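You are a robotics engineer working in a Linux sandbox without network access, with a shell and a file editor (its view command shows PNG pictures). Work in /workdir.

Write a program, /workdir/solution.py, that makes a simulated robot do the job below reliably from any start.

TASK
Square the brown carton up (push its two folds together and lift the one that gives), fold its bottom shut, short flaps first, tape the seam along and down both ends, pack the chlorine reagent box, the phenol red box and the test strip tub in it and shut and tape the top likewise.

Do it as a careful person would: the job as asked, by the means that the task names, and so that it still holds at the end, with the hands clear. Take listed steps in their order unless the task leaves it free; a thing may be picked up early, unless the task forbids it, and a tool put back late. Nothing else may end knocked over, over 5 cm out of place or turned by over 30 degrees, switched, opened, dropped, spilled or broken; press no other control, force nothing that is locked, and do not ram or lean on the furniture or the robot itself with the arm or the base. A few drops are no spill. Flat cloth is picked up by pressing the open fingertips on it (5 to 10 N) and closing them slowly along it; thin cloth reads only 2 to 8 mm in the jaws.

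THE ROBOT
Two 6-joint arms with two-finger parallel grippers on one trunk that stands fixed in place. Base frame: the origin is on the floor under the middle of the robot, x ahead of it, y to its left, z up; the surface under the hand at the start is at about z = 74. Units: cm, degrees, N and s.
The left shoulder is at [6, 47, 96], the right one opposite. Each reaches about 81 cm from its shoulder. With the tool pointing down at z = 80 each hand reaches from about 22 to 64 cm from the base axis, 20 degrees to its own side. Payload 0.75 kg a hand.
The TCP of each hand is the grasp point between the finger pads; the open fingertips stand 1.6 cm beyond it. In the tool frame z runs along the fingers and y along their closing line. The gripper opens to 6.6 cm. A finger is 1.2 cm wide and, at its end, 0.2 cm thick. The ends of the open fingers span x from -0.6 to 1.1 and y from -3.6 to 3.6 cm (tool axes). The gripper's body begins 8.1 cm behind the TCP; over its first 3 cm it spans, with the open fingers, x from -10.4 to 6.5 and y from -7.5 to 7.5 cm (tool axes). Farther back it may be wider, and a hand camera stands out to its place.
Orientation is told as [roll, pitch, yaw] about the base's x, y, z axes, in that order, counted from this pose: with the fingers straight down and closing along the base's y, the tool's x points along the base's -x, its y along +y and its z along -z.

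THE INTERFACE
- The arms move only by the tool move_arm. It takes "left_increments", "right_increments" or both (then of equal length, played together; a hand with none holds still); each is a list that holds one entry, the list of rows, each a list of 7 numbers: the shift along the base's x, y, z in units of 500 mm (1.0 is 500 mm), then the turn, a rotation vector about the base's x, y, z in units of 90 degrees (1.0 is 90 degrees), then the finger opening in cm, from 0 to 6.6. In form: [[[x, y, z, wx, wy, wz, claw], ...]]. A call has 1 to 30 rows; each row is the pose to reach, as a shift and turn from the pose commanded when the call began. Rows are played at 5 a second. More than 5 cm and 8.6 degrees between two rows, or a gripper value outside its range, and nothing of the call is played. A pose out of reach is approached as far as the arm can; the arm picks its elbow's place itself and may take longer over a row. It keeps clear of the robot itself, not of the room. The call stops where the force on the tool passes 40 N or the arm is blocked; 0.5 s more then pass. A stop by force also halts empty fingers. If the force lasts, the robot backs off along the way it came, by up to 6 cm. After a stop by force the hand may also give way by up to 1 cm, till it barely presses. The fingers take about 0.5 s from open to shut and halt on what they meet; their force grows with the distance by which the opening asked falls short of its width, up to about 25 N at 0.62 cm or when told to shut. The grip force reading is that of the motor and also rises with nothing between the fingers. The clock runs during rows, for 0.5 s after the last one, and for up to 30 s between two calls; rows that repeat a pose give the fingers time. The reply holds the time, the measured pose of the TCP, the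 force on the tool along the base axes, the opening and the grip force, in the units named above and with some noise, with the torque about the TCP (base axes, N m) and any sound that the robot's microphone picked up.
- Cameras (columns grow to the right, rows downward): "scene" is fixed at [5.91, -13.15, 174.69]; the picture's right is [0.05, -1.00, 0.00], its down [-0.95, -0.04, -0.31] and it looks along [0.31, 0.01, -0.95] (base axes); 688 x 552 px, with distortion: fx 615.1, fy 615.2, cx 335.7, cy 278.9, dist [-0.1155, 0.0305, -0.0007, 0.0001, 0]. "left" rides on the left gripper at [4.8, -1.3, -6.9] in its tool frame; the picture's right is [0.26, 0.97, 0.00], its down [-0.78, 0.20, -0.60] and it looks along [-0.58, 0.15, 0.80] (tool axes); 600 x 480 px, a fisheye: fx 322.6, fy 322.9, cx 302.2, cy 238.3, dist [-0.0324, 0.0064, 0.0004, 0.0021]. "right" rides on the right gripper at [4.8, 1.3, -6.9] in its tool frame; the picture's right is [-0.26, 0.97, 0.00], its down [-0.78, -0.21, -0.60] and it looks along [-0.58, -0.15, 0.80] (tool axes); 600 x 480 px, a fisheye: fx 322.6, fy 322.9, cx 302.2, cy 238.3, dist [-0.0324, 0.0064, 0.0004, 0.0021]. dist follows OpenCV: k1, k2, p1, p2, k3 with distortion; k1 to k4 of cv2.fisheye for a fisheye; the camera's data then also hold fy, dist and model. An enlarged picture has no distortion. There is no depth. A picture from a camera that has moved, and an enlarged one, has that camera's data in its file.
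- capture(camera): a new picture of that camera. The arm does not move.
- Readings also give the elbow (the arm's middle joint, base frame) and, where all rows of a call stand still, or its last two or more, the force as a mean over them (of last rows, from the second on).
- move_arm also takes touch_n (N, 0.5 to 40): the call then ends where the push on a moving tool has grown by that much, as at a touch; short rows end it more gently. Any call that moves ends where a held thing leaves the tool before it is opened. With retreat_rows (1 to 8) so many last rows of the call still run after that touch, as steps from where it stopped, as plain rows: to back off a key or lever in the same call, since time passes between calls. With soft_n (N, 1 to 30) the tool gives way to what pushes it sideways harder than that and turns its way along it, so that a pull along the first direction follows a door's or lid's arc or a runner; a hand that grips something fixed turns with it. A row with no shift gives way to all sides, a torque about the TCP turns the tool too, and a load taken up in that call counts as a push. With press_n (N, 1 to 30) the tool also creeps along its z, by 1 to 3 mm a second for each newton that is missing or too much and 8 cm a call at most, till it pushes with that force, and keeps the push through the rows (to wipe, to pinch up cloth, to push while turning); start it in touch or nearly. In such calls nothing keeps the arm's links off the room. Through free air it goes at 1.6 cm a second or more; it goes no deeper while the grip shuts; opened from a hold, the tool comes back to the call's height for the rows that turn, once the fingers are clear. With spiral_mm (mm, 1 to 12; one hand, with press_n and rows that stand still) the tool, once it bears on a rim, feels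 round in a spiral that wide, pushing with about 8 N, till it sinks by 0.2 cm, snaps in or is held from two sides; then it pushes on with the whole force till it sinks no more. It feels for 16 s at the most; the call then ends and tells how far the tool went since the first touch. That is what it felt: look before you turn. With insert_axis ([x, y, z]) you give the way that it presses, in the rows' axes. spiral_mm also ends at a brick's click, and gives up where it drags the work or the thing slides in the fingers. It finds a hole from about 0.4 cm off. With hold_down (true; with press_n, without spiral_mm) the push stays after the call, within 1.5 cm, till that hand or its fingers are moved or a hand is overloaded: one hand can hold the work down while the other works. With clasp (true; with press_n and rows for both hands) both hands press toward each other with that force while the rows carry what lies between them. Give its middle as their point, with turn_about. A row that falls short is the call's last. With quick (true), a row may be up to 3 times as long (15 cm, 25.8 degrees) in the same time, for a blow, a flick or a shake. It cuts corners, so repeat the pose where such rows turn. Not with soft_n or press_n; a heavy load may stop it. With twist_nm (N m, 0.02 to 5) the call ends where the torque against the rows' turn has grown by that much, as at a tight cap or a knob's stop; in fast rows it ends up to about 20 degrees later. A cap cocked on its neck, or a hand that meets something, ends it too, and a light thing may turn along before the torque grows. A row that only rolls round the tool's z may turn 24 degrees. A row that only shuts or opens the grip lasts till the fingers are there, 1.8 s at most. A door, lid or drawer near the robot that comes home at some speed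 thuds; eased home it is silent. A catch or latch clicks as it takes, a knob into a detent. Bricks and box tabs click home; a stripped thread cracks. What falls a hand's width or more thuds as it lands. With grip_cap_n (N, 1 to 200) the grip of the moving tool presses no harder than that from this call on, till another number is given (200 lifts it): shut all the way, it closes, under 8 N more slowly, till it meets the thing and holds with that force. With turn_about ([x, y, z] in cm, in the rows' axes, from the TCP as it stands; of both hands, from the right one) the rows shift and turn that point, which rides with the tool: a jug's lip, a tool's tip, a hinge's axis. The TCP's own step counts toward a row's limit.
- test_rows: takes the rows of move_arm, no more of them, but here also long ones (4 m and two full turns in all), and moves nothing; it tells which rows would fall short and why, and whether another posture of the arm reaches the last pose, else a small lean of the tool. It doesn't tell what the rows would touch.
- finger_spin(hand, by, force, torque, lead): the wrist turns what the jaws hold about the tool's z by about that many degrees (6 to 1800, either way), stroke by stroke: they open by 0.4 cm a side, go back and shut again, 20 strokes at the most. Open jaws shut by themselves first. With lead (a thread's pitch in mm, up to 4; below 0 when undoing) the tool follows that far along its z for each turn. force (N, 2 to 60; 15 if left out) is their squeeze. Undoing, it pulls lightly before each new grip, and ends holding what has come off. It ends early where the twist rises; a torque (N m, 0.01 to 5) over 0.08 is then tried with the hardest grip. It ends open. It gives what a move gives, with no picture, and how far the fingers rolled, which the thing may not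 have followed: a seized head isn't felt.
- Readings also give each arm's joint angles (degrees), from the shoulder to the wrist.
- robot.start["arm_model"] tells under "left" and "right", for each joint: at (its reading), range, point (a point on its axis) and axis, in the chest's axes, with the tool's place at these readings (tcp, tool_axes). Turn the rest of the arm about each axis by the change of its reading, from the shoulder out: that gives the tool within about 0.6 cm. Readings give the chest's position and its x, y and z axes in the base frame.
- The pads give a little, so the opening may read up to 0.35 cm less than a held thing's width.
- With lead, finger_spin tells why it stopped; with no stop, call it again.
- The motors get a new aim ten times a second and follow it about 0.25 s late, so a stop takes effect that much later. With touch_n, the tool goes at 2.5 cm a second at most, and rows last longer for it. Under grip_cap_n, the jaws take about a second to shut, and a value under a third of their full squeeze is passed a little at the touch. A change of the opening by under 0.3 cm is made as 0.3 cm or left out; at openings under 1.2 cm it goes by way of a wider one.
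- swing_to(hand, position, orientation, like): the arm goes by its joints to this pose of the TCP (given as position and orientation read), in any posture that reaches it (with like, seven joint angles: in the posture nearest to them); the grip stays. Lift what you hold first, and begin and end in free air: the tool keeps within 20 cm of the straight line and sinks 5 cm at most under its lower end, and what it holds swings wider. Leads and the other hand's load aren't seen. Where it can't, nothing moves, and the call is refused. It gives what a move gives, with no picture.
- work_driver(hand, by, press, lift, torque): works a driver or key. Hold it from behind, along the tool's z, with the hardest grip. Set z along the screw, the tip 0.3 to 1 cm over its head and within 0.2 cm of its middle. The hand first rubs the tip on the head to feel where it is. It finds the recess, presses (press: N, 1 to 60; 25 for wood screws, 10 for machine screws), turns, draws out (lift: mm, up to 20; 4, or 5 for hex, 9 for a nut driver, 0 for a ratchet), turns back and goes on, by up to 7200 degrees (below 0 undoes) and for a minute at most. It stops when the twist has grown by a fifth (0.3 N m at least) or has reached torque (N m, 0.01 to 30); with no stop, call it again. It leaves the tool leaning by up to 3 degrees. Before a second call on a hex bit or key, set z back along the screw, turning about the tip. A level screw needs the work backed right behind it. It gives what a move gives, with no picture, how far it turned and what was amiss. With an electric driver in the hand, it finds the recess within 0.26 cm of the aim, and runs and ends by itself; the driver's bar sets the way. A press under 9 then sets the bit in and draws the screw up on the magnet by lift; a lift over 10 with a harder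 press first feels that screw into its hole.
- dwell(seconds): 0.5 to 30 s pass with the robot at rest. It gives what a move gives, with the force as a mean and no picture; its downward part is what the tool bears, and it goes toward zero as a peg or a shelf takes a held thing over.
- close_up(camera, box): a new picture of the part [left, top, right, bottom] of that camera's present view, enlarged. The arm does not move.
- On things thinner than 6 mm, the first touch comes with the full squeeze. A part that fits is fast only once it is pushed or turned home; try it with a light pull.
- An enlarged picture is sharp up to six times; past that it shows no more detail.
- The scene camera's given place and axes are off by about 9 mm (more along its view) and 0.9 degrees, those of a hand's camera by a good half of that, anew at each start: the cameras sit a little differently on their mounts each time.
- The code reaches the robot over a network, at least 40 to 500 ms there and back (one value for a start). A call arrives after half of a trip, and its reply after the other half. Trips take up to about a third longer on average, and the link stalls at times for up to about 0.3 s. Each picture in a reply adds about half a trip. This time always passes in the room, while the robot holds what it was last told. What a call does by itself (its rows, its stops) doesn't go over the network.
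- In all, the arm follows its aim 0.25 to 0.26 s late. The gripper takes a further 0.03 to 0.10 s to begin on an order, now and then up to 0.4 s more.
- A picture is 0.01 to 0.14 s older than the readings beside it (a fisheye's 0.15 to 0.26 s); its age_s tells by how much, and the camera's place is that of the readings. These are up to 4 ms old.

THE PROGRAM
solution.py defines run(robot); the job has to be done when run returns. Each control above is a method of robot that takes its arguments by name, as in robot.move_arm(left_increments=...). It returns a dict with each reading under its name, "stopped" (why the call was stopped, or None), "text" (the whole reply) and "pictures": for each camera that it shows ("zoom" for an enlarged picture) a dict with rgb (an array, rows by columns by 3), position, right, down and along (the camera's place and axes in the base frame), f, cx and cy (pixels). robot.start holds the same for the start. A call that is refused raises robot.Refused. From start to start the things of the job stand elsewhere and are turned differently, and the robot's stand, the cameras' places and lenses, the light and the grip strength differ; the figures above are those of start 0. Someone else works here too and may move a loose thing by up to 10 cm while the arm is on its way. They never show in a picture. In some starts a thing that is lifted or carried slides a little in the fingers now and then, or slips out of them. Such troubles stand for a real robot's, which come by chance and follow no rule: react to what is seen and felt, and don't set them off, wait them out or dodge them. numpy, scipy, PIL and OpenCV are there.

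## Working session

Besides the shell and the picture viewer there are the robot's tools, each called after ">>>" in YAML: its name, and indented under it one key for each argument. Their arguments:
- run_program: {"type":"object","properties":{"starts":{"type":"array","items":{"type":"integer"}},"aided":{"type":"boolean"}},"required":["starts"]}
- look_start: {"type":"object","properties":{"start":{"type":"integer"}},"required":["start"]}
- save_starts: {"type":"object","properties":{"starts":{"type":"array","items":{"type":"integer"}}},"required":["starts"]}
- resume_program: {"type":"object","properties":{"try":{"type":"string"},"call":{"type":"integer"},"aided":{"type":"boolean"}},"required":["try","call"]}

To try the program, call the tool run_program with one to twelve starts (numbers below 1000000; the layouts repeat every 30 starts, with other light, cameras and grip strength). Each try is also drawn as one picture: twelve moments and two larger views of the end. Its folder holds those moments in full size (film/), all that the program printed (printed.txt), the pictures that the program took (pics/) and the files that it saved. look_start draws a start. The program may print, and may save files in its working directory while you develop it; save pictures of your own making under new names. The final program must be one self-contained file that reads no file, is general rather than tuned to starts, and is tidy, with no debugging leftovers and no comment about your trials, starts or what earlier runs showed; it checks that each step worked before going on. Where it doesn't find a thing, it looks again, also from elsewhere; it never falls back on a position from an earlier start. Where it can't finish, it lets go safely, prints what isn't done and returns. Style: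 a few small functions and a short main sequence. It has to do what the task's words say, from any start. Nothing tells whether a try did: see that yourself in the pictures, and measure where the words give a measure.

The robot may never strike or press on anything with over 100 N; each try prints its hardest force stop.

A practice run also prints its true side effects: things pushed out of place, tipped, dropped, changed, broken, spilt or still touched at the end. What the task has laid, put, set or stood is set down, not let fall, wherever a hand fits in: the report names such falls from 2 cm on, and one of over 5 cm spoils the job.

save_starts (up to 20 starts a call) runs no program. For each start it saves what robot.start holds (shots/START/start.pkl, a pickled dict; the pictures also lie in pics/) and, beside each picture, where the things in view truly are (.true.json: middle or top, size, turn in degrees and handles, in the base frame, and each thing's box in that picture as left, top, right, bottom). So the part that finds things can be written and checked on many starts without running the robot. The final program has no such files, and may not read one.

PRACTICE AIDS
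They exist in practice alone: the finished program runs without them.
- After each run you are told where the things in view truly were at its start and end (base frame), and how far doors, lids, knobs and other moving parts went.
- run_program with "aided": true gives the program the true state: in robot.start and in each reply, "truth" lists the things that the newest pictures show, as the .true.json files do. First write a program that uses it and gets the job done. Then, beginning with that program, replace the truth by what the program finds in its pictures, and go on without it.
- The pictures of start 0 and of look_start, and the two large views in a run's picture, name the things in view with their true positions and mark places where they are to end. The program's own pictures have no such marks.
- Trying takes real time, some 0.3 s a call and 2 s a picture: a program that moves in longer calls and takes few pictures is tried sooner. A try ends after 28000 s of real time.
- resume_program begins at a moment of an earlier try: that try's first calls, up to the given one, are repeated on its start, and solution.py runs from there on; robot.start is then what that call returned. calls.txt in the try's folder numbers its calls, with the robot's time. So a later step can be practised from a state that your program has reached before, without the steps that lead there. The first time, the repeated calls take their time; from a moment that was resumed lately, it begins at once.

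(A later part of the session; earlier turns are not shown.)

```bash
cd /workdir; sed -n 1,400p job.py
```

```text
# ---------------------------------------------------------------- common moves

WORK = vec(40, -2, 84)
SHUT_TIP, LOWER_TIP = vec(0.2, 0, 1.6), vec(0.2, -3.4, 1.6)
BODY = box((-10.4, -7.5, -14), (6.5, 7.5, -8.1))  # of the gripper, in the tool's frame


def leaning(arm, angle):
    """The fingers down, closing along y and leaning towards the other arm."""
    return rot(X, -arm.side * angle) @ DOWN


def fits(arm, pose):
    """Whether the TCP can take this pose with the gripper clear of the table, the robot's base and the shoulder."""
    x, y, z = point(pose, BODY).T
    apart = np.hypot(x - arm.shoulder[0], y - arm.shoulder[1])
    return arm.reaches(pose) and ((z > TABLE + 2) & ((x > 19.5) | (z > 84.2)) & (apart > 15)).all()


def aimed(arm, target, axes, distance):
    """The pose from which a hand's camera sees a target clear of the fingers."""
    sight = axes @ unit([-0.25, 0.08 * arm.side, 1])
    return target - sight * distance - axes @ vec(4.8, -1.3 * arm.side, -6.9), axes


def set_hand(arm, opening, tip=ZERO):
    arm.grip, arm.tip = opening, tip


def rise(rig, *arms, height=103):
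    """Take the hands straight up, as far as they reach."""
    routes = {}
    for arm in arms:
        poses = [raised(arm.aim, lift) for lift in np.arange(0, height - arm.aim[0][2], 1)]
        routes[arm] = [arm.aim, *filter(arm.reaches, poses)][-1:]
    rig.move(routes, push=dict.fromkeys(arms, ZERO))


def withdraw(rig, *arms):
    """Take empty hands up and to the places from where they watch the work."""
    rise(rig, *arms)
    for arm in arms:
        set_hand(arm, OPEN)
    rig.swing({arm: aimed(arm, WORK, leaning(arm, 48), 46) for arm in arms}, hold=2)
    for arm in arms:
        arm.resync()


def watch(rig, thing, afresh=False):
    withdraw(rig, *rig.arms)
    thing.find(rig.look(*rig.arms), afresh)


def check_stayed(rig, thing, *arms):
    if not thing.stayed(rig.look(*arms)):
        raise Trouble(f"the {thing.name} was moved")


def hover(rig, thing, goals, height):
    """Bring the tips over their goals, make sure that the thing is still there, and lower them nearly."""
    rig.swing({arm: raised(goal, height) for arm, goal in goals.items()}, hold=2)
    check_stayed(rig, thing, *rig.free)
    rig.move({arm: [raised(goal, 1.5)] for arm, goal in goals.items()}, hold=1)
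    rig.settle(*goals)


def survey(rig, arm, place, leans, known=(), distance=38):
    """Pictures of a place on the table with the hand leaning forward and inward, the known things left out."""
    views = []
    for forward, inward in leans:
        pose = aimed(arm, vec(*place, TABLE), rot(Y, -forward) @ leaning(arm, inward), distance)
        if fits(arm, pose):
            rig.swing({arm: pose}, hold=2)
            views += rig.look(arm)
    for view, other in product(views, known):
        view.ignore(other)
    return views


def search(rig, arm, thing, places, known=()):
    """Look for a thing from one place after another, and then at it from all sides."""
    leans = [(0, 25), (0, 55), (35, 10), (0, -5)]
    for lean, place in product(leans, [thing.x[:2]] * int(thing.x[:2].any()) + places):
        with suppress(Trouble):
            thing.find(survey(rig, arm, place, [lean], known))
            return thing.find(survey(rig, arm, thing.x[:2], leans, known), afresh=True)
    raise Trouble(f"the {thing.name} is nowhere to be seen")


# ---------------------------------------------------------------- getting ready

ARM_ERRORS = vec(*[0.35] * 6, 0.6, 0.6, 0.6, 2, 2, 2, 0.5, 0.5, 0.5)
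FLAT_STEPS = vec(2, 2, 8, 0)
SIGHTS = [(0, 0, -110), (-20, 60, -110), (20, 60, -110), (35, 60, -110), (20, 30, -55), (-20, 60, -55),
          (0, 60, 55), (-20, 30, 55), (0, 0, 55), (-20, 60, 110), (20, 30, 110), (35, 30, 110)]
SLOTS = vec((27, 16), (27, 26), (56, 26), (27, 18), (27, 24), (56, 28), (56, 24), (27, 21))  # clear of the work
ITEM_AREA = [(42, 16), (34, 24), (50, 4), (50, 28), (34, 2)]


def park(rig, *arms):
    for arm in arms:
        set_hand(arm, OPEN)
    rig.swing({arm: (vec(30, 52 * arm.side, 104), leaning(arm, 20)) for arm in arms}, hold=2)


def calibrate(rig, carton):
    """Learn where the cameras and the joints' zeros truly are from pictures of the flat carton."""
    park(rig, *rig.arms)
    views = [view for y in (-30, -18, -6) for view in survey(rig, rig.right, (36, y), [(0, 25)], distance=46)]
    carton.x = carton.guesses(views, FLAT_STEPS)[0]
    park(rig, rig.right)
    middle, views = point(carton.pose, carton.middle), []
    for arm in rig.arms:
        for forward, inward, roll in SIGHTS:
            axes = rot(Y, -forward) @ leaning(arm, inward) @ rot(Z, roll * arm.side)
            poses = [aimed(arm, middle, axes, distance) for distance in (30, 38, 46, 56)]
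            for pose in [pose for pose in poses if pose[0][0] > 26 and pose[0][2] > 89 and fits(arm, pose)][:1]:
                rig.swing({arm: pose}, hold=2)
                views += rig.look(arm)
        park(rig, arm)

    def shape(x):
        rig.left.errors, rig.right.errors = np.split(x[3:], 2)
        return lying_shape([*x[:3], 2])

    for twist in (0, 20, -20, 40, -40):
        _, guess = climb(views, carton.model, vec(*carton.x[:2], carton.x[2] + twist, 2), FLAT_STEPS)
        x, support = fit(views, Model(shape, (CARD,), 0), np.r_[guess[:3], np.zeros(30)],
                         np.r_[5, 5, 8, ARM_ERRORS, ARM_ERRORS], (50, 40, 30, 30, 20, 20, 12, 12, 8, 5, 3, 3))
        shape(x if support > 0.7 else 0 * x)
        if support > 0.7:
            carton.x = vec(*x[:3], 2)
            return
    raise Trouble("the pictures of the carton do not agree")


def reach_for(rig, arm, item, hold):
    """Bring the open fingers round an item; hold is the TCP's pose in the item's frame."""
    set_hand(arm, OPEN)
    rig.swing({arm: backed(item.at(*hold), 12)}, hold=2)
    if item.find(rig.look(arm)) > 2:
        raise Trouble(f"the {item.name} was moved")
    rig.go(arm, backed(item.at(*hold), 5), hold=1)
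    rig.settle(arm)
    rig.go(arm, item.at(*hold), speed=1.5, hold=1)


def grip(rig, arm, item):
    rig.clench(arm, 0, item.squeeze)
    check_held(arm, item)


def has(arm, item):
    return arm.grip == 0 and abs(arm.width - item.width) < 0.8


def check_held(arm, item):
    if not has(arm, item):
        raise Trouble(f"the {item.name} is not in the hand")


@contextmanager
def holding(rig, arm, item, hold):
    """Pick an item up for some work. Where that fails, put it back."""
    reach_for(rig, arm, item, hold)
    grip(rig, arm, item)
    try:
        yield
    except Trouble:
        if has(arm, item):
            rise(rig, arm)
            rig.swing({arm: raised(item.at(*hold), 16)}, speed=3)
            put(rig, arm, item, hold, item.pose)
        raise


def put(rig, arm, item, hold, place):
    """Lower the item in the hand onto its place and let go."""
    pose = within(place, *hold)
    rig.go(arm, raised(pose, 2), hold=1)
    rig.settle(arm)
    check_held(arm, item)
    rig.go(arm, pose, speed=1, hold=1)
    rig.clench(arm, min(OPEN, item.width + 1.6))
    item.x = vec(*place[0][:2], heading(place[1][:, 0]))


def ways_to_move(arm, item, spots, things):
    """The grips, most upright first, that take an item to one of the free spots, and its pose there."""
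    outward, room = unit((item.pose[0] - arm.shoulder) * (1, 1, 0)), vec(item.length / 2 + 1, 4.6)
    free = [spot for spot in spots if all(thing.clears(spot, room) for thing in things if thing is not item)]
    if item.round:
        item.x[2] = heading(outward)
    yaws = arm.side * vec(-30, -60, -90) if item.round else (0, 180)
    for tilt, flip, spot, yaw in product(range(0, 56, 5), (0, 180), free, yaws):
        lean = rot(np.cross(outward, Z) @ item.pose[1], tilt)
        hold, place = (Z * (item.height - 0.4), lean @ rot(Z, flip) @ DOWN), on_table(*spot, yaw)
        ends = item.at(*hold), within(place, *hold)
        if abs(arm.solve(ends[1])[5]) < 120 and all(
                fits(arm, pose) and arm.reaches(raised(pose, 6), backed(pose, 12)) for pose in ends):
            yield arm, item, hold, place


def clear_table(rig, carton, items):
    """Set the items aside, each in a slot and lengthwise. What the left hand cannot reach, the right one passes."""
    for item in items:
        search(rig, rig.left, item, ITEM_AREA, [carton])
    for _ in range(7):
        loose, things = [item for item in items if not item.stowed()], [carton, *items]
        if not loose:
            return
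        ways = chain(*[ways_to_move(rig.left, item, SLOTS, things) for item in loose],
                     *[ways_to_move(rig.right, item, item.x[:2] + vec((-8, 8), (-3, 9), (-11, 3)), things)
                       for item in loose])
        for arm, item, hold, place in islice(ways, 1):
            park(rig, rig.left if arm is rig.right else rig.right)
            with holding(rig, arm, item, hold):
                rig.shift(arm, Z * 6)
                rig.swing({arm: raised(within(place, *hold), 6)}, speed=3)
                put(rig, arm, item, hold, place)
            set_hand(arm, OPEN)
            rig.go(arm, backed(arm.aim, 12), hold=2)
            item.find(rig.look(arm))
    raise Trouble("the items cannot be set aside")


def slide(rig, carton, spots, stations):
    """Press fingertips on these spots of the flat carton and lead it through the stations."""
    for arm in spots:
        set_hand(arm, 0, SHUT_TIP)
    hover(rig, carton, {arm: carton.at((*spot, 0.8), DOWN) for arm, spot in spots.items()}, 8)
    for arm in spots:
        rig.bear(arm, -Z * 6, 3)
    rig.move({arm: [within(on_table(*x), (*spot, arm.aim[0][2] - TABLE), DOWN) for x in stations]
              for arm, spot in spots.items()}, speed=1.2, hold=2)


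def drag(rig, carton):
    """Slide the flat carton to where both hands can work on it. At first only the right one may reach it."""
    goal = vec(44.2, -1, -2)
    for _ in range(6):
        watch(rig, carton)
        x = carton.x[:3]
        if (np.abs(goal - x) < (1.1, 2, 5)).all():
            return
        end = goal + np.clip(goal - x, (-0.3, -0.8, -2), (0.3, 0.8, 2))  # the fingers trail
        stations = (end[0], min(x[1], end[1]), end[2]), end
        if rig.left.reaches(*[within(on_table(*place), (-4, 9, 11), DOWN) for place in (x, *stations)]):
            slide(rig, carton, {rig.left: (-4, 9), rig.right: (0, -14)}, stations)
        else:
            slide(rig, carton, {rig.right: (0, -6.5)}, [x + Y * max(3, -6 - x[1])])
    raise Trouble("the carton does not slide into place")


# ---------------------------------------------------------------- squaring up

def loosen(rig, carton):
    """Pin the lower layer and lift the right fold, so that the carton no longer lies dead flat."""
    left, right = rig.arms
    for arm in rig.arms:
        set_hand(arm, OPEN, LOWER_TIP)
    hover(rig, carton, {left: carton.at((-13.8, 4, 0), rot(Y, -35) @ rot(Z, -90) @ DOWN),
                        right: carton.at((-8.5, -28, 0), leaning(right, 42))}, 10)
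    across, along, _ = carton.pose[1].T
    for arm in rig.arms:
        rig.bear(arm, -Z * 3, 3)
        rig.shift(arm, Z * (0.6 if arm is left else 0.2), push=ZERO, hold=1)
        rig.settle(arm)
    rig.shift(left, across * 2, speed=0.5, hold=1)
    rig.bear(left, -Z * 6, 2)
    rig.shift(right, along * 2.4, push=along * 6, speed=0.5, hold=1)
    start, axes = right.aim
    arc = [(start + (along * (1 - cos(angle)) + Z * sin(angle)) * 15, axes) for angle in (0, 10, 20, 30)]
    rig.go(right, *arc, speed=1, hold=10)
    rig.go(right, *arc[::-1], (start - along * 3.5 + Z * 0.5, axes), push=ZERO, speed=1.5)
    rig.shift(left, Z * 1.2 - across * 0.6, Z * 6 - across, push=ZERO)


def stop_left_fold(rig, carton, ready):
    """Set the left fingers against the left fold, and bring the right ones to the pose that is given."""
    set_hand(rig.left, 0, SHUT_TIP)
    hover(rig, carton, {rig.left: carton.at((0, 13, 0), leaning(rig.left, 45)), rig.right: raised(ready, -1.5)}, 8)
    rig.bear(rig.left, -Z * 3, 3)
    rig.shift(rig.left, Z * 0.35, push=ZERO)
    rig.shift(rig.left, carton.pose[1] @ (0, -1.3, 0), speed=0.5)
    rig.shift(rig.left, -Z * 0.35, push=-Z * 3)


def clear_left_fold(rig, carton):
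    rig.shift(rig.left, carton.pose[1] @ (0, 2, 3), carton.pose[1] @ (0, 12, 14), push=ZERO)


def push_folds(rig, carton):
    """Push the two folds together, and lift the right one as it gives."""
    def finger(angle, out=0):
        place = vec(0, -9.7 - out - 15.2 * cos(angle), max(0.9, 15.2 * sin(angle) - 1.2))
        return carton.at(place, DOWN)

    set_hand(rig.right, 0, SHUT_TIP)
    stop_left_fold(rig, carton, finger(carton.x[3], 3))
    rig.go(rig.right, *map(finger, np.linspace(carton.x[3], 80, 12)), speed=0.8, hold=1)
    rig.wait(4)
    rig.go(rig.right, *[finger(angle, out) for angle, out in ((70, 0.5), (55, 1.5), (45, 3), (45, 8))], speed=1.5)
    clear_left_fold(rig, carton)
    carton.x[3] = 45


def overbend(rig, carton, farthest):
    """Take the right fold between the fingers and lead it past square, for it springs back."""
    def corner(angle, radius):
        place = vec(0, -10.5 - radius * cos(angle), 0.35 + radius * sin(angle))
        return carton.at(place, leaning(right, 90 - max(42, angle / 2 + 5)))

    right, first = rig.right, min(carton.x[3], 88)
    set_hand(right, 2.4)
    stop_left_fold(rig, carton, backed(corner(first, 15.6), 4))
    rig.go(right, *[corner(angle, 15.4) for angle in np.linspace(first, 88, 7)], corner(88, 15), speed=1)
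    clear_left_fold(rig, carton)
    rig.go(right, *[corner(angle, 15.2) for angle in np.linspace(95, farthest, 6)], speed=1, hold=1)
    rig.wait(5)
    rig.go(right, *[corner(angle, 15.8) for angle in np.linspace(farthest, 85, 6)], speed=1.5)
    rig.go(right, backed(right.aim, 5))
    carton.x[3] = 88


def square(rig, carton):
    farthest = 128
    for _ in range(9):
        watch(rig, carton)
        carton.x[3] = abs(carton.x[3])
        if carton.x[3] > 76:
            return
        if carton.x[3] < 5.5:
            drag(rig, carton)
            loosen(rig, carton)
        elif carton.x[3] < 28:
            push_folds(rig, carton)
        else:
            overbend(rig, carton, farthest)
            farthest = min(farthest + 5, 135)
    raise Trouble("the carton does not stay square")


# ---------------------------------------------------------------- turning the carton

ON_FLAPS, ON_BOTTOM = 17.7, 10.5  # the heights of the upper hinges
ACROSS, ALONG, TURNED = vec(39, 0, 0), vec(36.5, -7, 80), vec(37, -2, -90)  # the places where it is worked on


def clasping(arm, angle, dip):
    """The fingers towards the other hand, rolled about y. At a great dip their slippery shells would touch first."""
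    return rot(X, arm.side * dip) @ rot(Y, angle) @ np.column_stack([-Z, X * arm.side, -Y * arm.side])


def clasp(rig, carton, hand, station, force):
    """Press the carton between both hands; hand(arm, *station, out) is a hand's pose so far out from it."""
    rig.swing({arm: raised(hand(arm, *station, 9), 10) for arm in rig.arms})
    hover(rig, carton, {arm: hand(arm, *station, 9) for arm in rig.arms}, 1.5)
    rig.both(hand, [(*station, 3), (*station, 0.8)], speed=1.5)
    rig.both(hand, [station], push={arm: -Y * arm.side * force for arm in rig.arms}, hold=2)


def unclasp(rig, hand, station):
    rig.both(hand, [(*station, 1)], push=dict.fromkeys(rig.arms, ZERO))
    rig.both(hand, [(*station, 5)], speed=1.5)


def roll(rig, carton, half, force, start, end):
    """Clasp the carton between the fingertips of both hands, lift it, roll it about y and set it down.

    start and end hold the point between the hands, the yaw, the roll and the dip of the fingers.
    """
    def hand(arm, x, y, z, yaw, angle, dip, out=0):
        return within((vec(x, y, z), rot(Z, yaw)), Y * arm.side * (half + out), clasping(arm, angle, dip))

    def check_clasp():
        if (rig.right.error - rig.left.error)[1] > force / 7:
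            raise Trouble("the carton is not between the hands")

    clasp(rig, carton, hand, start, force)
    check_clasp()
    aloft = np.linspace(start, end, 13)
    aloft[:, 2] = TABLE + 19.5
    rig.both(hand, aloft[:1], speed=0.8)
    check_clasp()
    rig.both(hand, aloft[1:], speed=1.5)
    check_clasp()
    rig.both(hand, [end], speed=0.8, hold=2)
    unclasp(rig, hand, end)


def true_up(rig, carton):
    """Clasp the end walls between the open fingertips and twist them square, for a skewed carton jams its flaps."""
    def hand(arm, x, y, yaw, angle, out=0):
        axes = rot(Z, angle - 90) @ clasping(arm, 180, 5)
        return within(on_table(x, y, yaw), (0, arm.side * (11.35 + out), ON_FLAPS - 4.5), axes)

    beyond = 0
```

```bash
cd /workdir; sed -n 400,800p job.py; cat main.py
```

```text
    beyond = 0
    for _ in range(4):
        watch(rig, carton)
        start, lack = carton.x[:4], 90 - carton.x[3]
        if abs(lack) < 3:
            return
        beyond += np.clip(lack, -6, 6)
        for arm in rig.arms:
            set_hand(arm, OPEN, SHUT_TIP)
        clasp(rig, carton, hand, start, 5)
        rig.both(hand, [(*ACROSS, 90 + beyond)], speed=0.4, hold=1)
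        rig.wait(15)
        rig.both(hand, [(*ACROSS, 90)], speed=0.4, hold=1)
        unclasp(rig, hand, (*ACROSS, 90))
        carton.x[:4] = *ACROSS, 90
    raise Trouble("the carton does not stay square")


def stand(rig, carton):
    """Stand the lying carton on its top flaps. The open right fingers keep it from swinging and from folding up."""
    if not carton.hinge:
        watch(rig, carton)
        set_hand(rig.left, 0, SHUT_TIP)
        set_hand(rig.right, OPEN, SHUT_TIP)
        start = (*point(carton.pose, (0, 0.1 - 4.5 * cos(carton.x[3]), 9.3)), carton.x[2], 90, 6)
        roll(rig, carton, 11.35, 7, start, (ACROSS[0] + 1.45, ACROSS[1], TABLE + 12.55, 0, 180, 5))
        carton.stands(*ACROSS, ON_FLAPS)
    true_up(rig, carton)


def turn_over(rig, carton):
    """Stand the carton on its taped bottom."""
    watch(rig, carton)
    for arm in rig.arms:
        set_hand(arm, 0, SHUT_TIP)
    start = (*carton.x[:2], TABLE + 11.4, wrap(carton.x[2], 90), 180, 5)
    roll(rig, carton, 7.85, 8, start, (*TURNED[:2], TABLE + 6.7, 0, 0, 8))
    carton.stands(*TURNED, ON_BOTTOM)


def ways_to_swivel(rig, carton, stations):
    """For each hand and long flap, the hand's poses at as many of the stations as it reaches."""
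    for arm, side in product(rig.arms[::1 if stations[3, 2] < -5 else -1], (-1, 1)):
        hold = vec(side * WIDTH / 2, 0, carton.hinge + FLAP - 1.7), leaning(arm, 12) @ rot(Z, -90 * arm.side)
        way = [within(on_table(*x), *hold) for x in stations]
        yield arm, list(takewhile(lambda pose: arm.reaches(pose, raised(pose, 5.5)), way))


def swivel(rig, carton, goal):
    """Take the carton by a long flap and bring it round to the goal."""
    for _ in range(5):
        watch(rig, carton)
        if (np.abs(carton.x[:3] - goal) < (1.2, 1.5, 4)).all():
            return
        stations = np.linspace(carton.x[:3], goal, 7)
        arm, way = max(ways_to_swivel(rig, carton, stations), key=lambda choice: len(choice[1]))
        if not way:
            break
        set_hand(arm, 5)
        hover(rig, carton, {arm: way[0]}, 5.5)
        rig.go(arm, way[0], speed=1.5)
        rig.clench(arm, 0, 15)
        rig.go(arm, *[raised(pose, 0.6) for pose in way], way[-1], speed=1.5, hold=2)
        rig.clench(arm, 5)
        carton.x[:3] = stations[len(way) - 1]
    raise Trouble("the carton does not turn into place")


# ---------------------------------------------------------------- folding

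def fold_short_flaps(rig, carton):
    """Bend both short flaps far down into the carton and hold them there, so that they come to rest level."""
    def finger(arm, inward, height):
        axes = leaning(arm, 5) @ rot(Z, -45 * arm.side)
        return carton.facing((0, arm.side * (LENGTH / 2 - inward), height - 0.4), axes)

    for _ in range(3):
        swivel(rig, carton, ACROSS)
        if min(carton.x[4:6]) > 55:
            return
        for arm in rig.arms:
            set_hand(arm, 0, SHUT_TIP)
        hover(rig, carton, {arm: finger(arm, -2.5, 4) for arm in rig.arms}, 10)
        arc = [(4 * sin(angle), 4 * cos(angle)) for angle in range(-30, 121, 15)]
        rig.both(finger, [*arc, (2.6, -3.8), (2.2, -4.4)], speed=1, hold=1)
        rig.wait(25)
        rig.both(finger, [(3.5, -3), (3, 4), (0, 10)], speed=1.5)
        carton.x[4:6] = 88
    raise Trouble("the short flaps do not stay down")


def fold_long_flaps(rig, carton):
    """Bend the long flaps down one after the other, each against the other hand, and hold them there."""
    def finger(arm, *places):
        inward, height = places[arm is rig.left]
        return carton.facing((0, arm.side * (7.85 - inward), 0.2 + height), leaning(arm, 45))

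    arc = [(0.3, 4.6), (1.5, 4.5), (3, 4.3), (4.3, 3.8), (5, 2.8), (5, 1.5), (4.7, 0.2)]
    brace = [0.3, 1, 1.7, 2, 1.7, 1, 0.3]
    swivel(rig, carton, ALONG)
    for _ in range(3):
        if min(carton.x[6:]) > 30:
            return
        for arm in rig.arms:
            set_hand(arm, OPEN, vec(0.2, -3.3 * arm.side, 1.6))
        start = (-2.5, 4.6), (-2.5, 3)
        hover(rig, carton, {arm: finger(arm, *start) for arm in rig.arms}, 10)
        rig.both(finger, [start, *[(place, (more, 3)) for place, more in zip(arc, brace)],
                          *[((4.7 + more, 0.2), place) for place, more in zip(arc, brace)]], speed=0.7, hold=1)
        rig.wait(25)
        rig.both(finger, [(place, place) for place in ((3.5, 2), (2, 5), (-4, 9))], speed=1.5)
        carton.x[6:] = 48
        watch(rig, carton)
    raise Trouble("the long flaps do not stay down")


# ---------------------------------------------------------------- taping

GUN_AREA = [(40, -52), (46, -62), (34, -42)]
GRASP, ROLLER = vec(-5, -1.75, 2.4), vec(13.75, -4.65, 3)  # in the gun's frame
UPRIGHT = np.column_stack([-Z, X, -Y])  # the gun's axes at work
FLIPPED = rot(Z, 180) @ DOWN  # the hand's axes on the gun, its camera towards the nose
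CARRY = vec(38, -50, 101)
# The gun pivots between the pads. The hand's pitch to it when the handle rests on the gripper, and at work:
RESTING, WORKING = 50, 42
CREEP = 4  # how far that pitch grows when the roller is pressed on the far wall
HOLDING = 21  # the force with which the left hand holds the carton down
ROLLER_TIP = (ROLLER - GRASP) @ rot(Y, -WORKING) @ FLIPPED


def roller(carton, place, lean, pitch=WORKING):
    """The pose of the right hand's tip that puts the gun's roller at this place of the carton."""
    axes = rot(Y, -pitch) @ FLIPPED
    return within(carton.facing(place, rot(Y, -lean) @ UPRIGHT), GRASP - ROLLER + axes @ ROLLER_TIP, axes)


def carried(arm, pose):
    """The pose at the carrying place for which the wrist is turned as for this one."""
    return CARRY, rot(Z, heading(CARRY - arm.shoulder) - heading(pose[0] - arm.shoulder)) @ pose[1]


def take_gun(rig, gun):
    """Take the gun by the front of its handle, at a height that is felt from the table."""
    arm = rig.right
    search(rig, arm, gun, GUN_AREA)
    set_hand(arm, OPEN)
    holds = [(GRASP - X * 1.5, rot(Z, twist) @ FLIPPED) for twist in (0, 4, -4, 8, -8, 12, -12)]
    reach_for(rig, arm, gun, max(holds, key=lambda hold: abs(arm.solve(gun.at(*hold))[5]) < 168))
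    rig.bear(arm, -Z * 3, 3)
    rig.shift(arm, Z * 0.9, gun.pose[1][:, 0] * 2.5, push=ZERO, speed=1.5, hold=1)
    rig.settle(arm)
    grip(rig, arm, gun)
    gun.home = gun.home or arm.pose
    arm.load, arm.load_at = Z * 4.4, vec(5, -2.5, 4)


def over_home(home, ahead, height, lean=0):
    """The hand's pose ahead of the one in which the gun lies on the table and above it, leaning back."""
    return within(home, (ahead, 0, -height), rot(Y, lean))


def lift_gun(rig, gun):
    arm, start = rig.right, rig.right.aim
    rig.go(arm, over_home(start, 1, 6), over_home(start, 2, 20, 20), speed=1.5)
    rig.swing({arm: carried(arm, start)}, speed=2.5)
    check_held(arm, gun)


def return_gun(rig, gun):
    """Lay the gun down where it was taken. Its nose comes down first."""
    arm = rig.right
    rise(rig, *rig.arms, height=98)
    arm.tip = ZERO
    rig.swing({arm: (CARRY, DOWN)}, speed=2.5)
    rig.swing({arm: carried(arm, gun.home)}, speed=2.5)
    rig.swing({arm: over_home(gun.home, 2, 18, 20)}, speed=2.5)
    rig.go(arm, over_home(gun.home, 2.8, 10, 20), over_home(gun.home, 0.8, 5, 10), speed=0.8)
    arm.load = ZERO
    rig.go(arm, over_home(gun.home, -0.7, 1.5), over_home(gun.home, -0.7, 0), speed=0.8, hold=2)
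    check_held(arm, gun)
    rig.clench(arm, OPEN)
    gun.home = None
    rig.go(arm, backed(arm.aim, 12), hold=2)


@contextmanager
def wielding(rig, gun):
    """Take the gun up for some work, and lay it back whether that succeeds or not."""
    take_gun(rig, gun)
    try:
        lift_gun(rig, gun)
        yield
    finally:
        if has(rig.right, gun):
            return_gun(rig, gun)
        rig.right.load = ZERO


def hold_shut(rig, carton):
    """Press the long flaps down at the near end, a finger of the left hand on each."""
    def fingers(height):
        return carton.facing((-8, 0, height), rot(Y, -20) @ rot(Z, 180) @ DOWN)

    arm = rig.left
    set_hand(arm, OPEN, SHUT_TIP)
    hover(rig, carton, {arm: fingers(5)}, 3)
    for opening, height in ((OPEN, 4), (5.6, 3), (4.8, 1.8), (4.8, 0.8)):
        arm.grip = opening if min(carton.x[6:]) < 75 else OPEN  # on an earlier strip the fingers would slide
        rig.go(arm, fingers(height), speed=0.6)
    rig.bear(arm, -Z * HOLDING, 3)


def set_gun(rig, carton):
    """With the gun's plate against the carton's side, turn the hand to its working pitch."""
    arm = rig.right
    rig.swing({arm: (CARRY, DOWN)}, speed=2.5)
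    set_hand(arm, 0, ROLLER_TIP)
    rig.swing({arm: roller(carton, (1, -20, -1), 5, RESTING + 8)}, speed=2.5)
    rig.go(arm, roller(carton, (1, -12, -3), 5, RESTING), speed=2, hold=1)
    rig.settle(arm)
    rig.clench(arm, 0, 10)
    rig.go(arm, roller(carton, (1, -10.6, -3), 5, WORKING - CREEP), speed=1, hold=2)
    rig.clench(arm, 0)
    rig.go(arm, roller(carton, (3, -13, -3), 5), roller(carton, (14.5, -13, -4), 9),
           roller(carton, (14.5, 0, -5), 9), speed=1.5, hold=1)
    rig.settle(arm)


def roll_wall(rig, carton, end, force, stations):
    """Roll over the far (1) or the near (-1) end wall, through these heights and leans of the roller.

    Gives what was heard on the way to each of them.
    """
    def wall(off, height, lean):
        return roller(carton, (end * (12.7 + off), 0, height), lean)

    (left, right), out = rig.arms, carton.facing(ZERO, np.eye(3))[1][:, 0] * end
    for off in (1.2, 2, 2.8):
        rig.go(right, wall(off, *stations[0]), speed=1, hold=1)
        if right.error[2] < 0.4:  # or else the gun's nose hangs on the edge
            break
    depth, heard = force * (0.26 if end > 0 else 0.1), []  # the gun gives in the fingers
    for station in stations:
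        rig.move({right: [wall(-depth, *station)], left: [left.aim]},
                 push={right: -out * force, left: out * 3 - Z * HOLDING}, speed=0.4, hold=2)
        heard.append(rig.listen())
    rig.move({right: [wall(0.3, *stations[-1])], left: [left.aim]}, push={right: ZERO, left: -Z * HOLDING}, speed=0.5)
    return heard


def tape_far_end(rig, carton):
    """Begin the strip halfway down the far wall. Where the roller leaves the bottom's strip, the tape snaps first."""
    for force in (9.5, 10.5, 11):
        _, low, high = roll_wall(rig, carton, 1, force, [(-5.5, -2), (-2.5, 2), (0, 5)])
        if low[-1:] == ["rip"] and ("snap" in low or carton.hinge == ON_FLAPS) and "snap" not in high:
            return
    raise Trouble("the tape does not stick to the far end")


def tape_seam(rig, carton):
    """Roll the tape on along the seam, the left hand making way. Gives the roller's height there."""
    def seam(along, height, lean=11):
        return roller(carton, (along, 0, height), lean)

    def finger(*place):
        return carton.facing(place, leaning(left, 45) @ rot(Z, 135))

    left, right = rig.arms
    rig.go(right, seam(12.8, 2.6, 9), seam(11.6, 3.7), seam(9.2, 3.7), speed=0.6, hold=1)
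    rig.bear(right, -Z * 8, 4)
    top = right.aim[0][2] - TABLE - carton.hinge
    rig.go(right, seam(1, top), speed=0.4, hold=1)
    rig.go(left, raised(left.aim, 3), finger(-8, 12, 5), push=ZERO)
    rig.go(right, seam(-10, top), speed=0.4, hold=1)
    carton.x[6:], left.grip = 90, 0
    rig.go(left, finger(5, 12, 5), finger(5, 3.5, 3), finger(5, 3.5, 1), speed=2)
    rig.bear(left, -Z * HOLDING, 3)
    rig.go(right, seam(-11.6, top), speed=0.4, hold=1)
    rig.go(right, seam(-11.6, top + 0.6), push=ZERO, speed=0.5)
    rig.go(right, seam(-12, top + 0.8, 50), seam(-13.6, top, 55), speed=1.2)
    heard = rig.listen()
    if len(heard) < 5 or "snap" in heard:
        raise Trouble("the tape does not stick to the seam")
    return top


def tape_near_end(rig, carton, top):
    """Carry the strip on down the near wall."""
    for force in (7.5, 8.5, 9):
        high, low = roll_wall(rig, carton, -1, force, [(top - 3.5, 57), (top - 6.6, 57)])
        heard = high or low[:1]
        if "snap" in heard:
            break
        if heard and rig.right.error[2] < 1.2:
            return
    raise Trouble("the tape does not go on down the near end")


def lay_strip(rig, carton, gun):
    """Lay one strip up the far end, along the seam and down the near end."""
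    left, right = rig.arms
    hold_shut(rig, carton)
    set_gun(rig, carton)
    check_held(right, gun)
    tape_far_end(rig, carton)
    tape_near_end(rig, carton, tape_seam(rig, carton))
    rig.go(right, roller(carton, (-14.5, 0, 0), 50), roller(carton, (-14.5, 0, 4), 45),
           roller(carton, (-8, -18, 6), 15), speed=2)
    carton.taped = True
    rig.shift(left, Z * 4, Y * 10 + Z * 3, push=ZERO)


def tape(rig, carton, gun):
    """Tape the upper flaps shut. A gun that has slipped from the hand is brought back to its place."""
    watch(rig, carton)
    while gun.home or not carton.taped:
        with wielding(rig, gun):
            if not carton.taped:
                lay_strip(rig, carton, gun)
    watch(rig, carton, afresh=True)
    carton.taped = min(carton.x[6:]) > 75
    if not carton.taped:
        raise Trouble("the tape does not hold the flaps down")


# ---------------------------------------------------------------- packing

FLOOR = 0.75  # of the carton, over the table
SLANT = rot(Y, -26) @ DOWN  # at this lean the gripper fits between the long flaps


def filled(rig, carton):
    """Look into the carton. Gives the area, in square cm, that is bluer than its brown floor."""
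    arm = rig.left
    rig.swing({arm: aimed(arm, vec(*carton.x[:2] - (1, 0), TABLE + 4), rot(Y, 10) @ leaning(arm, 12), 27)}, hold=2)
    view, = rig.look(arm)
    floor = np.stack(np.meshgrid(np.arange(-7, 7, 0.5), np.arange(-10.5, 10.5, 0.5), 2), -1)[:, :, 0]
    blue = sample(view.colours[..., 2], view.project(point(carton.pose, floor)))
    return np.sum(blue > 2 * np.median(blue) + 0.025) / 4


def lower_in(rig, carton, item, stations):
    """Lower the item in the hand into the carton at the first of these places along it, and go on to the others.

    The gripper is nearly as long as the carton, so the item in the hand has to shove another to the end.
    """
    def inside(along, height, across=2.5):
        return carton.facing((along, -across, FLOOR + height - carton.hinge), rot(Z, -90) @ SLANT)

    arm = rig.left
    rig.shift(arm, Z * 23)
    rig.swing({arm: inside(0, 26, 3.3)}, speed=3, hold=2)
    check_held(arm, item)
    check_stayed(rig, carton, rig.right)
    rig.settle(arm)
    rig.go(arm, inside(0, 9.5, 3.3), inside(stations[0], 8.5), speed=1.5, hold=1)
    rig.settle(arm)
    rig.go(arm, *[inside(along, 5) for along in stations], inside(stations[-1], max(item.nape + 0.3, 3.7)),
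           speed=0.8, hold=2)
    rig.clench(arm, item.width + 1)
    rig.go(arm, inside(stations[-1], 7), inside(0, 9.5, 3.3), inside(0, 21, 3.3), speed=2)


def pack(rig, carton, items, stations):
    """Pack the first of these items."""
    item = items[0]
    for _ in range(3):
        swivel(rig, carton, TURNED)
        area = filled(rig, carton)
        if area > carton.filled_before.setdefault(item.name, area) + 6:
            return
        clear_table(rig, carton, items)
        item.x[2] *= not item.round
        withdraw(rig, rig.right)
        spot = vec(max(0, item.length / 2 - 3.2), 0, item.nape)
        holds = [(rot(Z, flip) @ spot, rot(Z, flip) @ SLANT) for flip in (0, 180)]
        with holding(rig, rig.left, item, min(holds, key=lambda hold: abs(backed(item.at(*hold), 10)[0][0] - 41))):
            lower_in(rig, carton, item, stations)
    raise Trouble(f"the {item.name} is not in the carton")


def work(rig, carton, items, gun):
    return [("find the carton", calibrate, carton),
            ("set the items aside", clear_table, carton, items),
            ("slide the carton into place", drag, carton),
            ("square the carton up", square, carton),
            ("stand the carton bottom up", stand, carton),
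            ("fold the short bottom flaps", fold_short_flaps, carton),
            ("fold the long bottom flaps", fold_long_flaps, carton),
            ("tape the bottom", tape, carton, gun),
            ("turn the carton over", turn_over, carton),
            ("pack the chlorine reagent box", pack, carton, items, [-3]),
            ("pack the phenol red box", pack, carton, items[1:], [3, -3.4, 3.3]),
            ("pack the test strip tub", pack, carton, items[2:], [-2.4, -1.9]),
            ("fold the short top flaps", fold_short_flaps, carton),
            ("fold the long top flaps", fold_long_flaps, carton),
            ("tape the top", tape, carton, gun)]


def recover(rig):
    """Let go and get clear."""
    for arm in rig.arms:
        with suppress(Trouble):
            rig.clench(arm, OPEN)
            rig.go(arm, backed(arm.aim, 2.5), push=ZERO)
    with suppress(Trouble):
        withdraw(rig, *rig.arms)


def attempt(rig, step, *things):
    """Do a step, and begin it anew where it fails."""
    for remaining in (3, 2, 1, 0):
        try:
            return step(rig, *things)
        except Trouble:
            recover(rig)
            if not remaining:
                raise


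def run(robot):
    rig = Rig(robot)
    steps = work(rig, Carton(), contents(), Gun())
    for i, (_, step, *things) in enumerate(steps):
        try:
            attempt(rig, step, *things)
        except (Trouble, robot.Refused) as trouble:
            print(f"Stopped, because {trouble}. Not done:", "; ".join(name for name, *_ in steps[i:]))
            return
```

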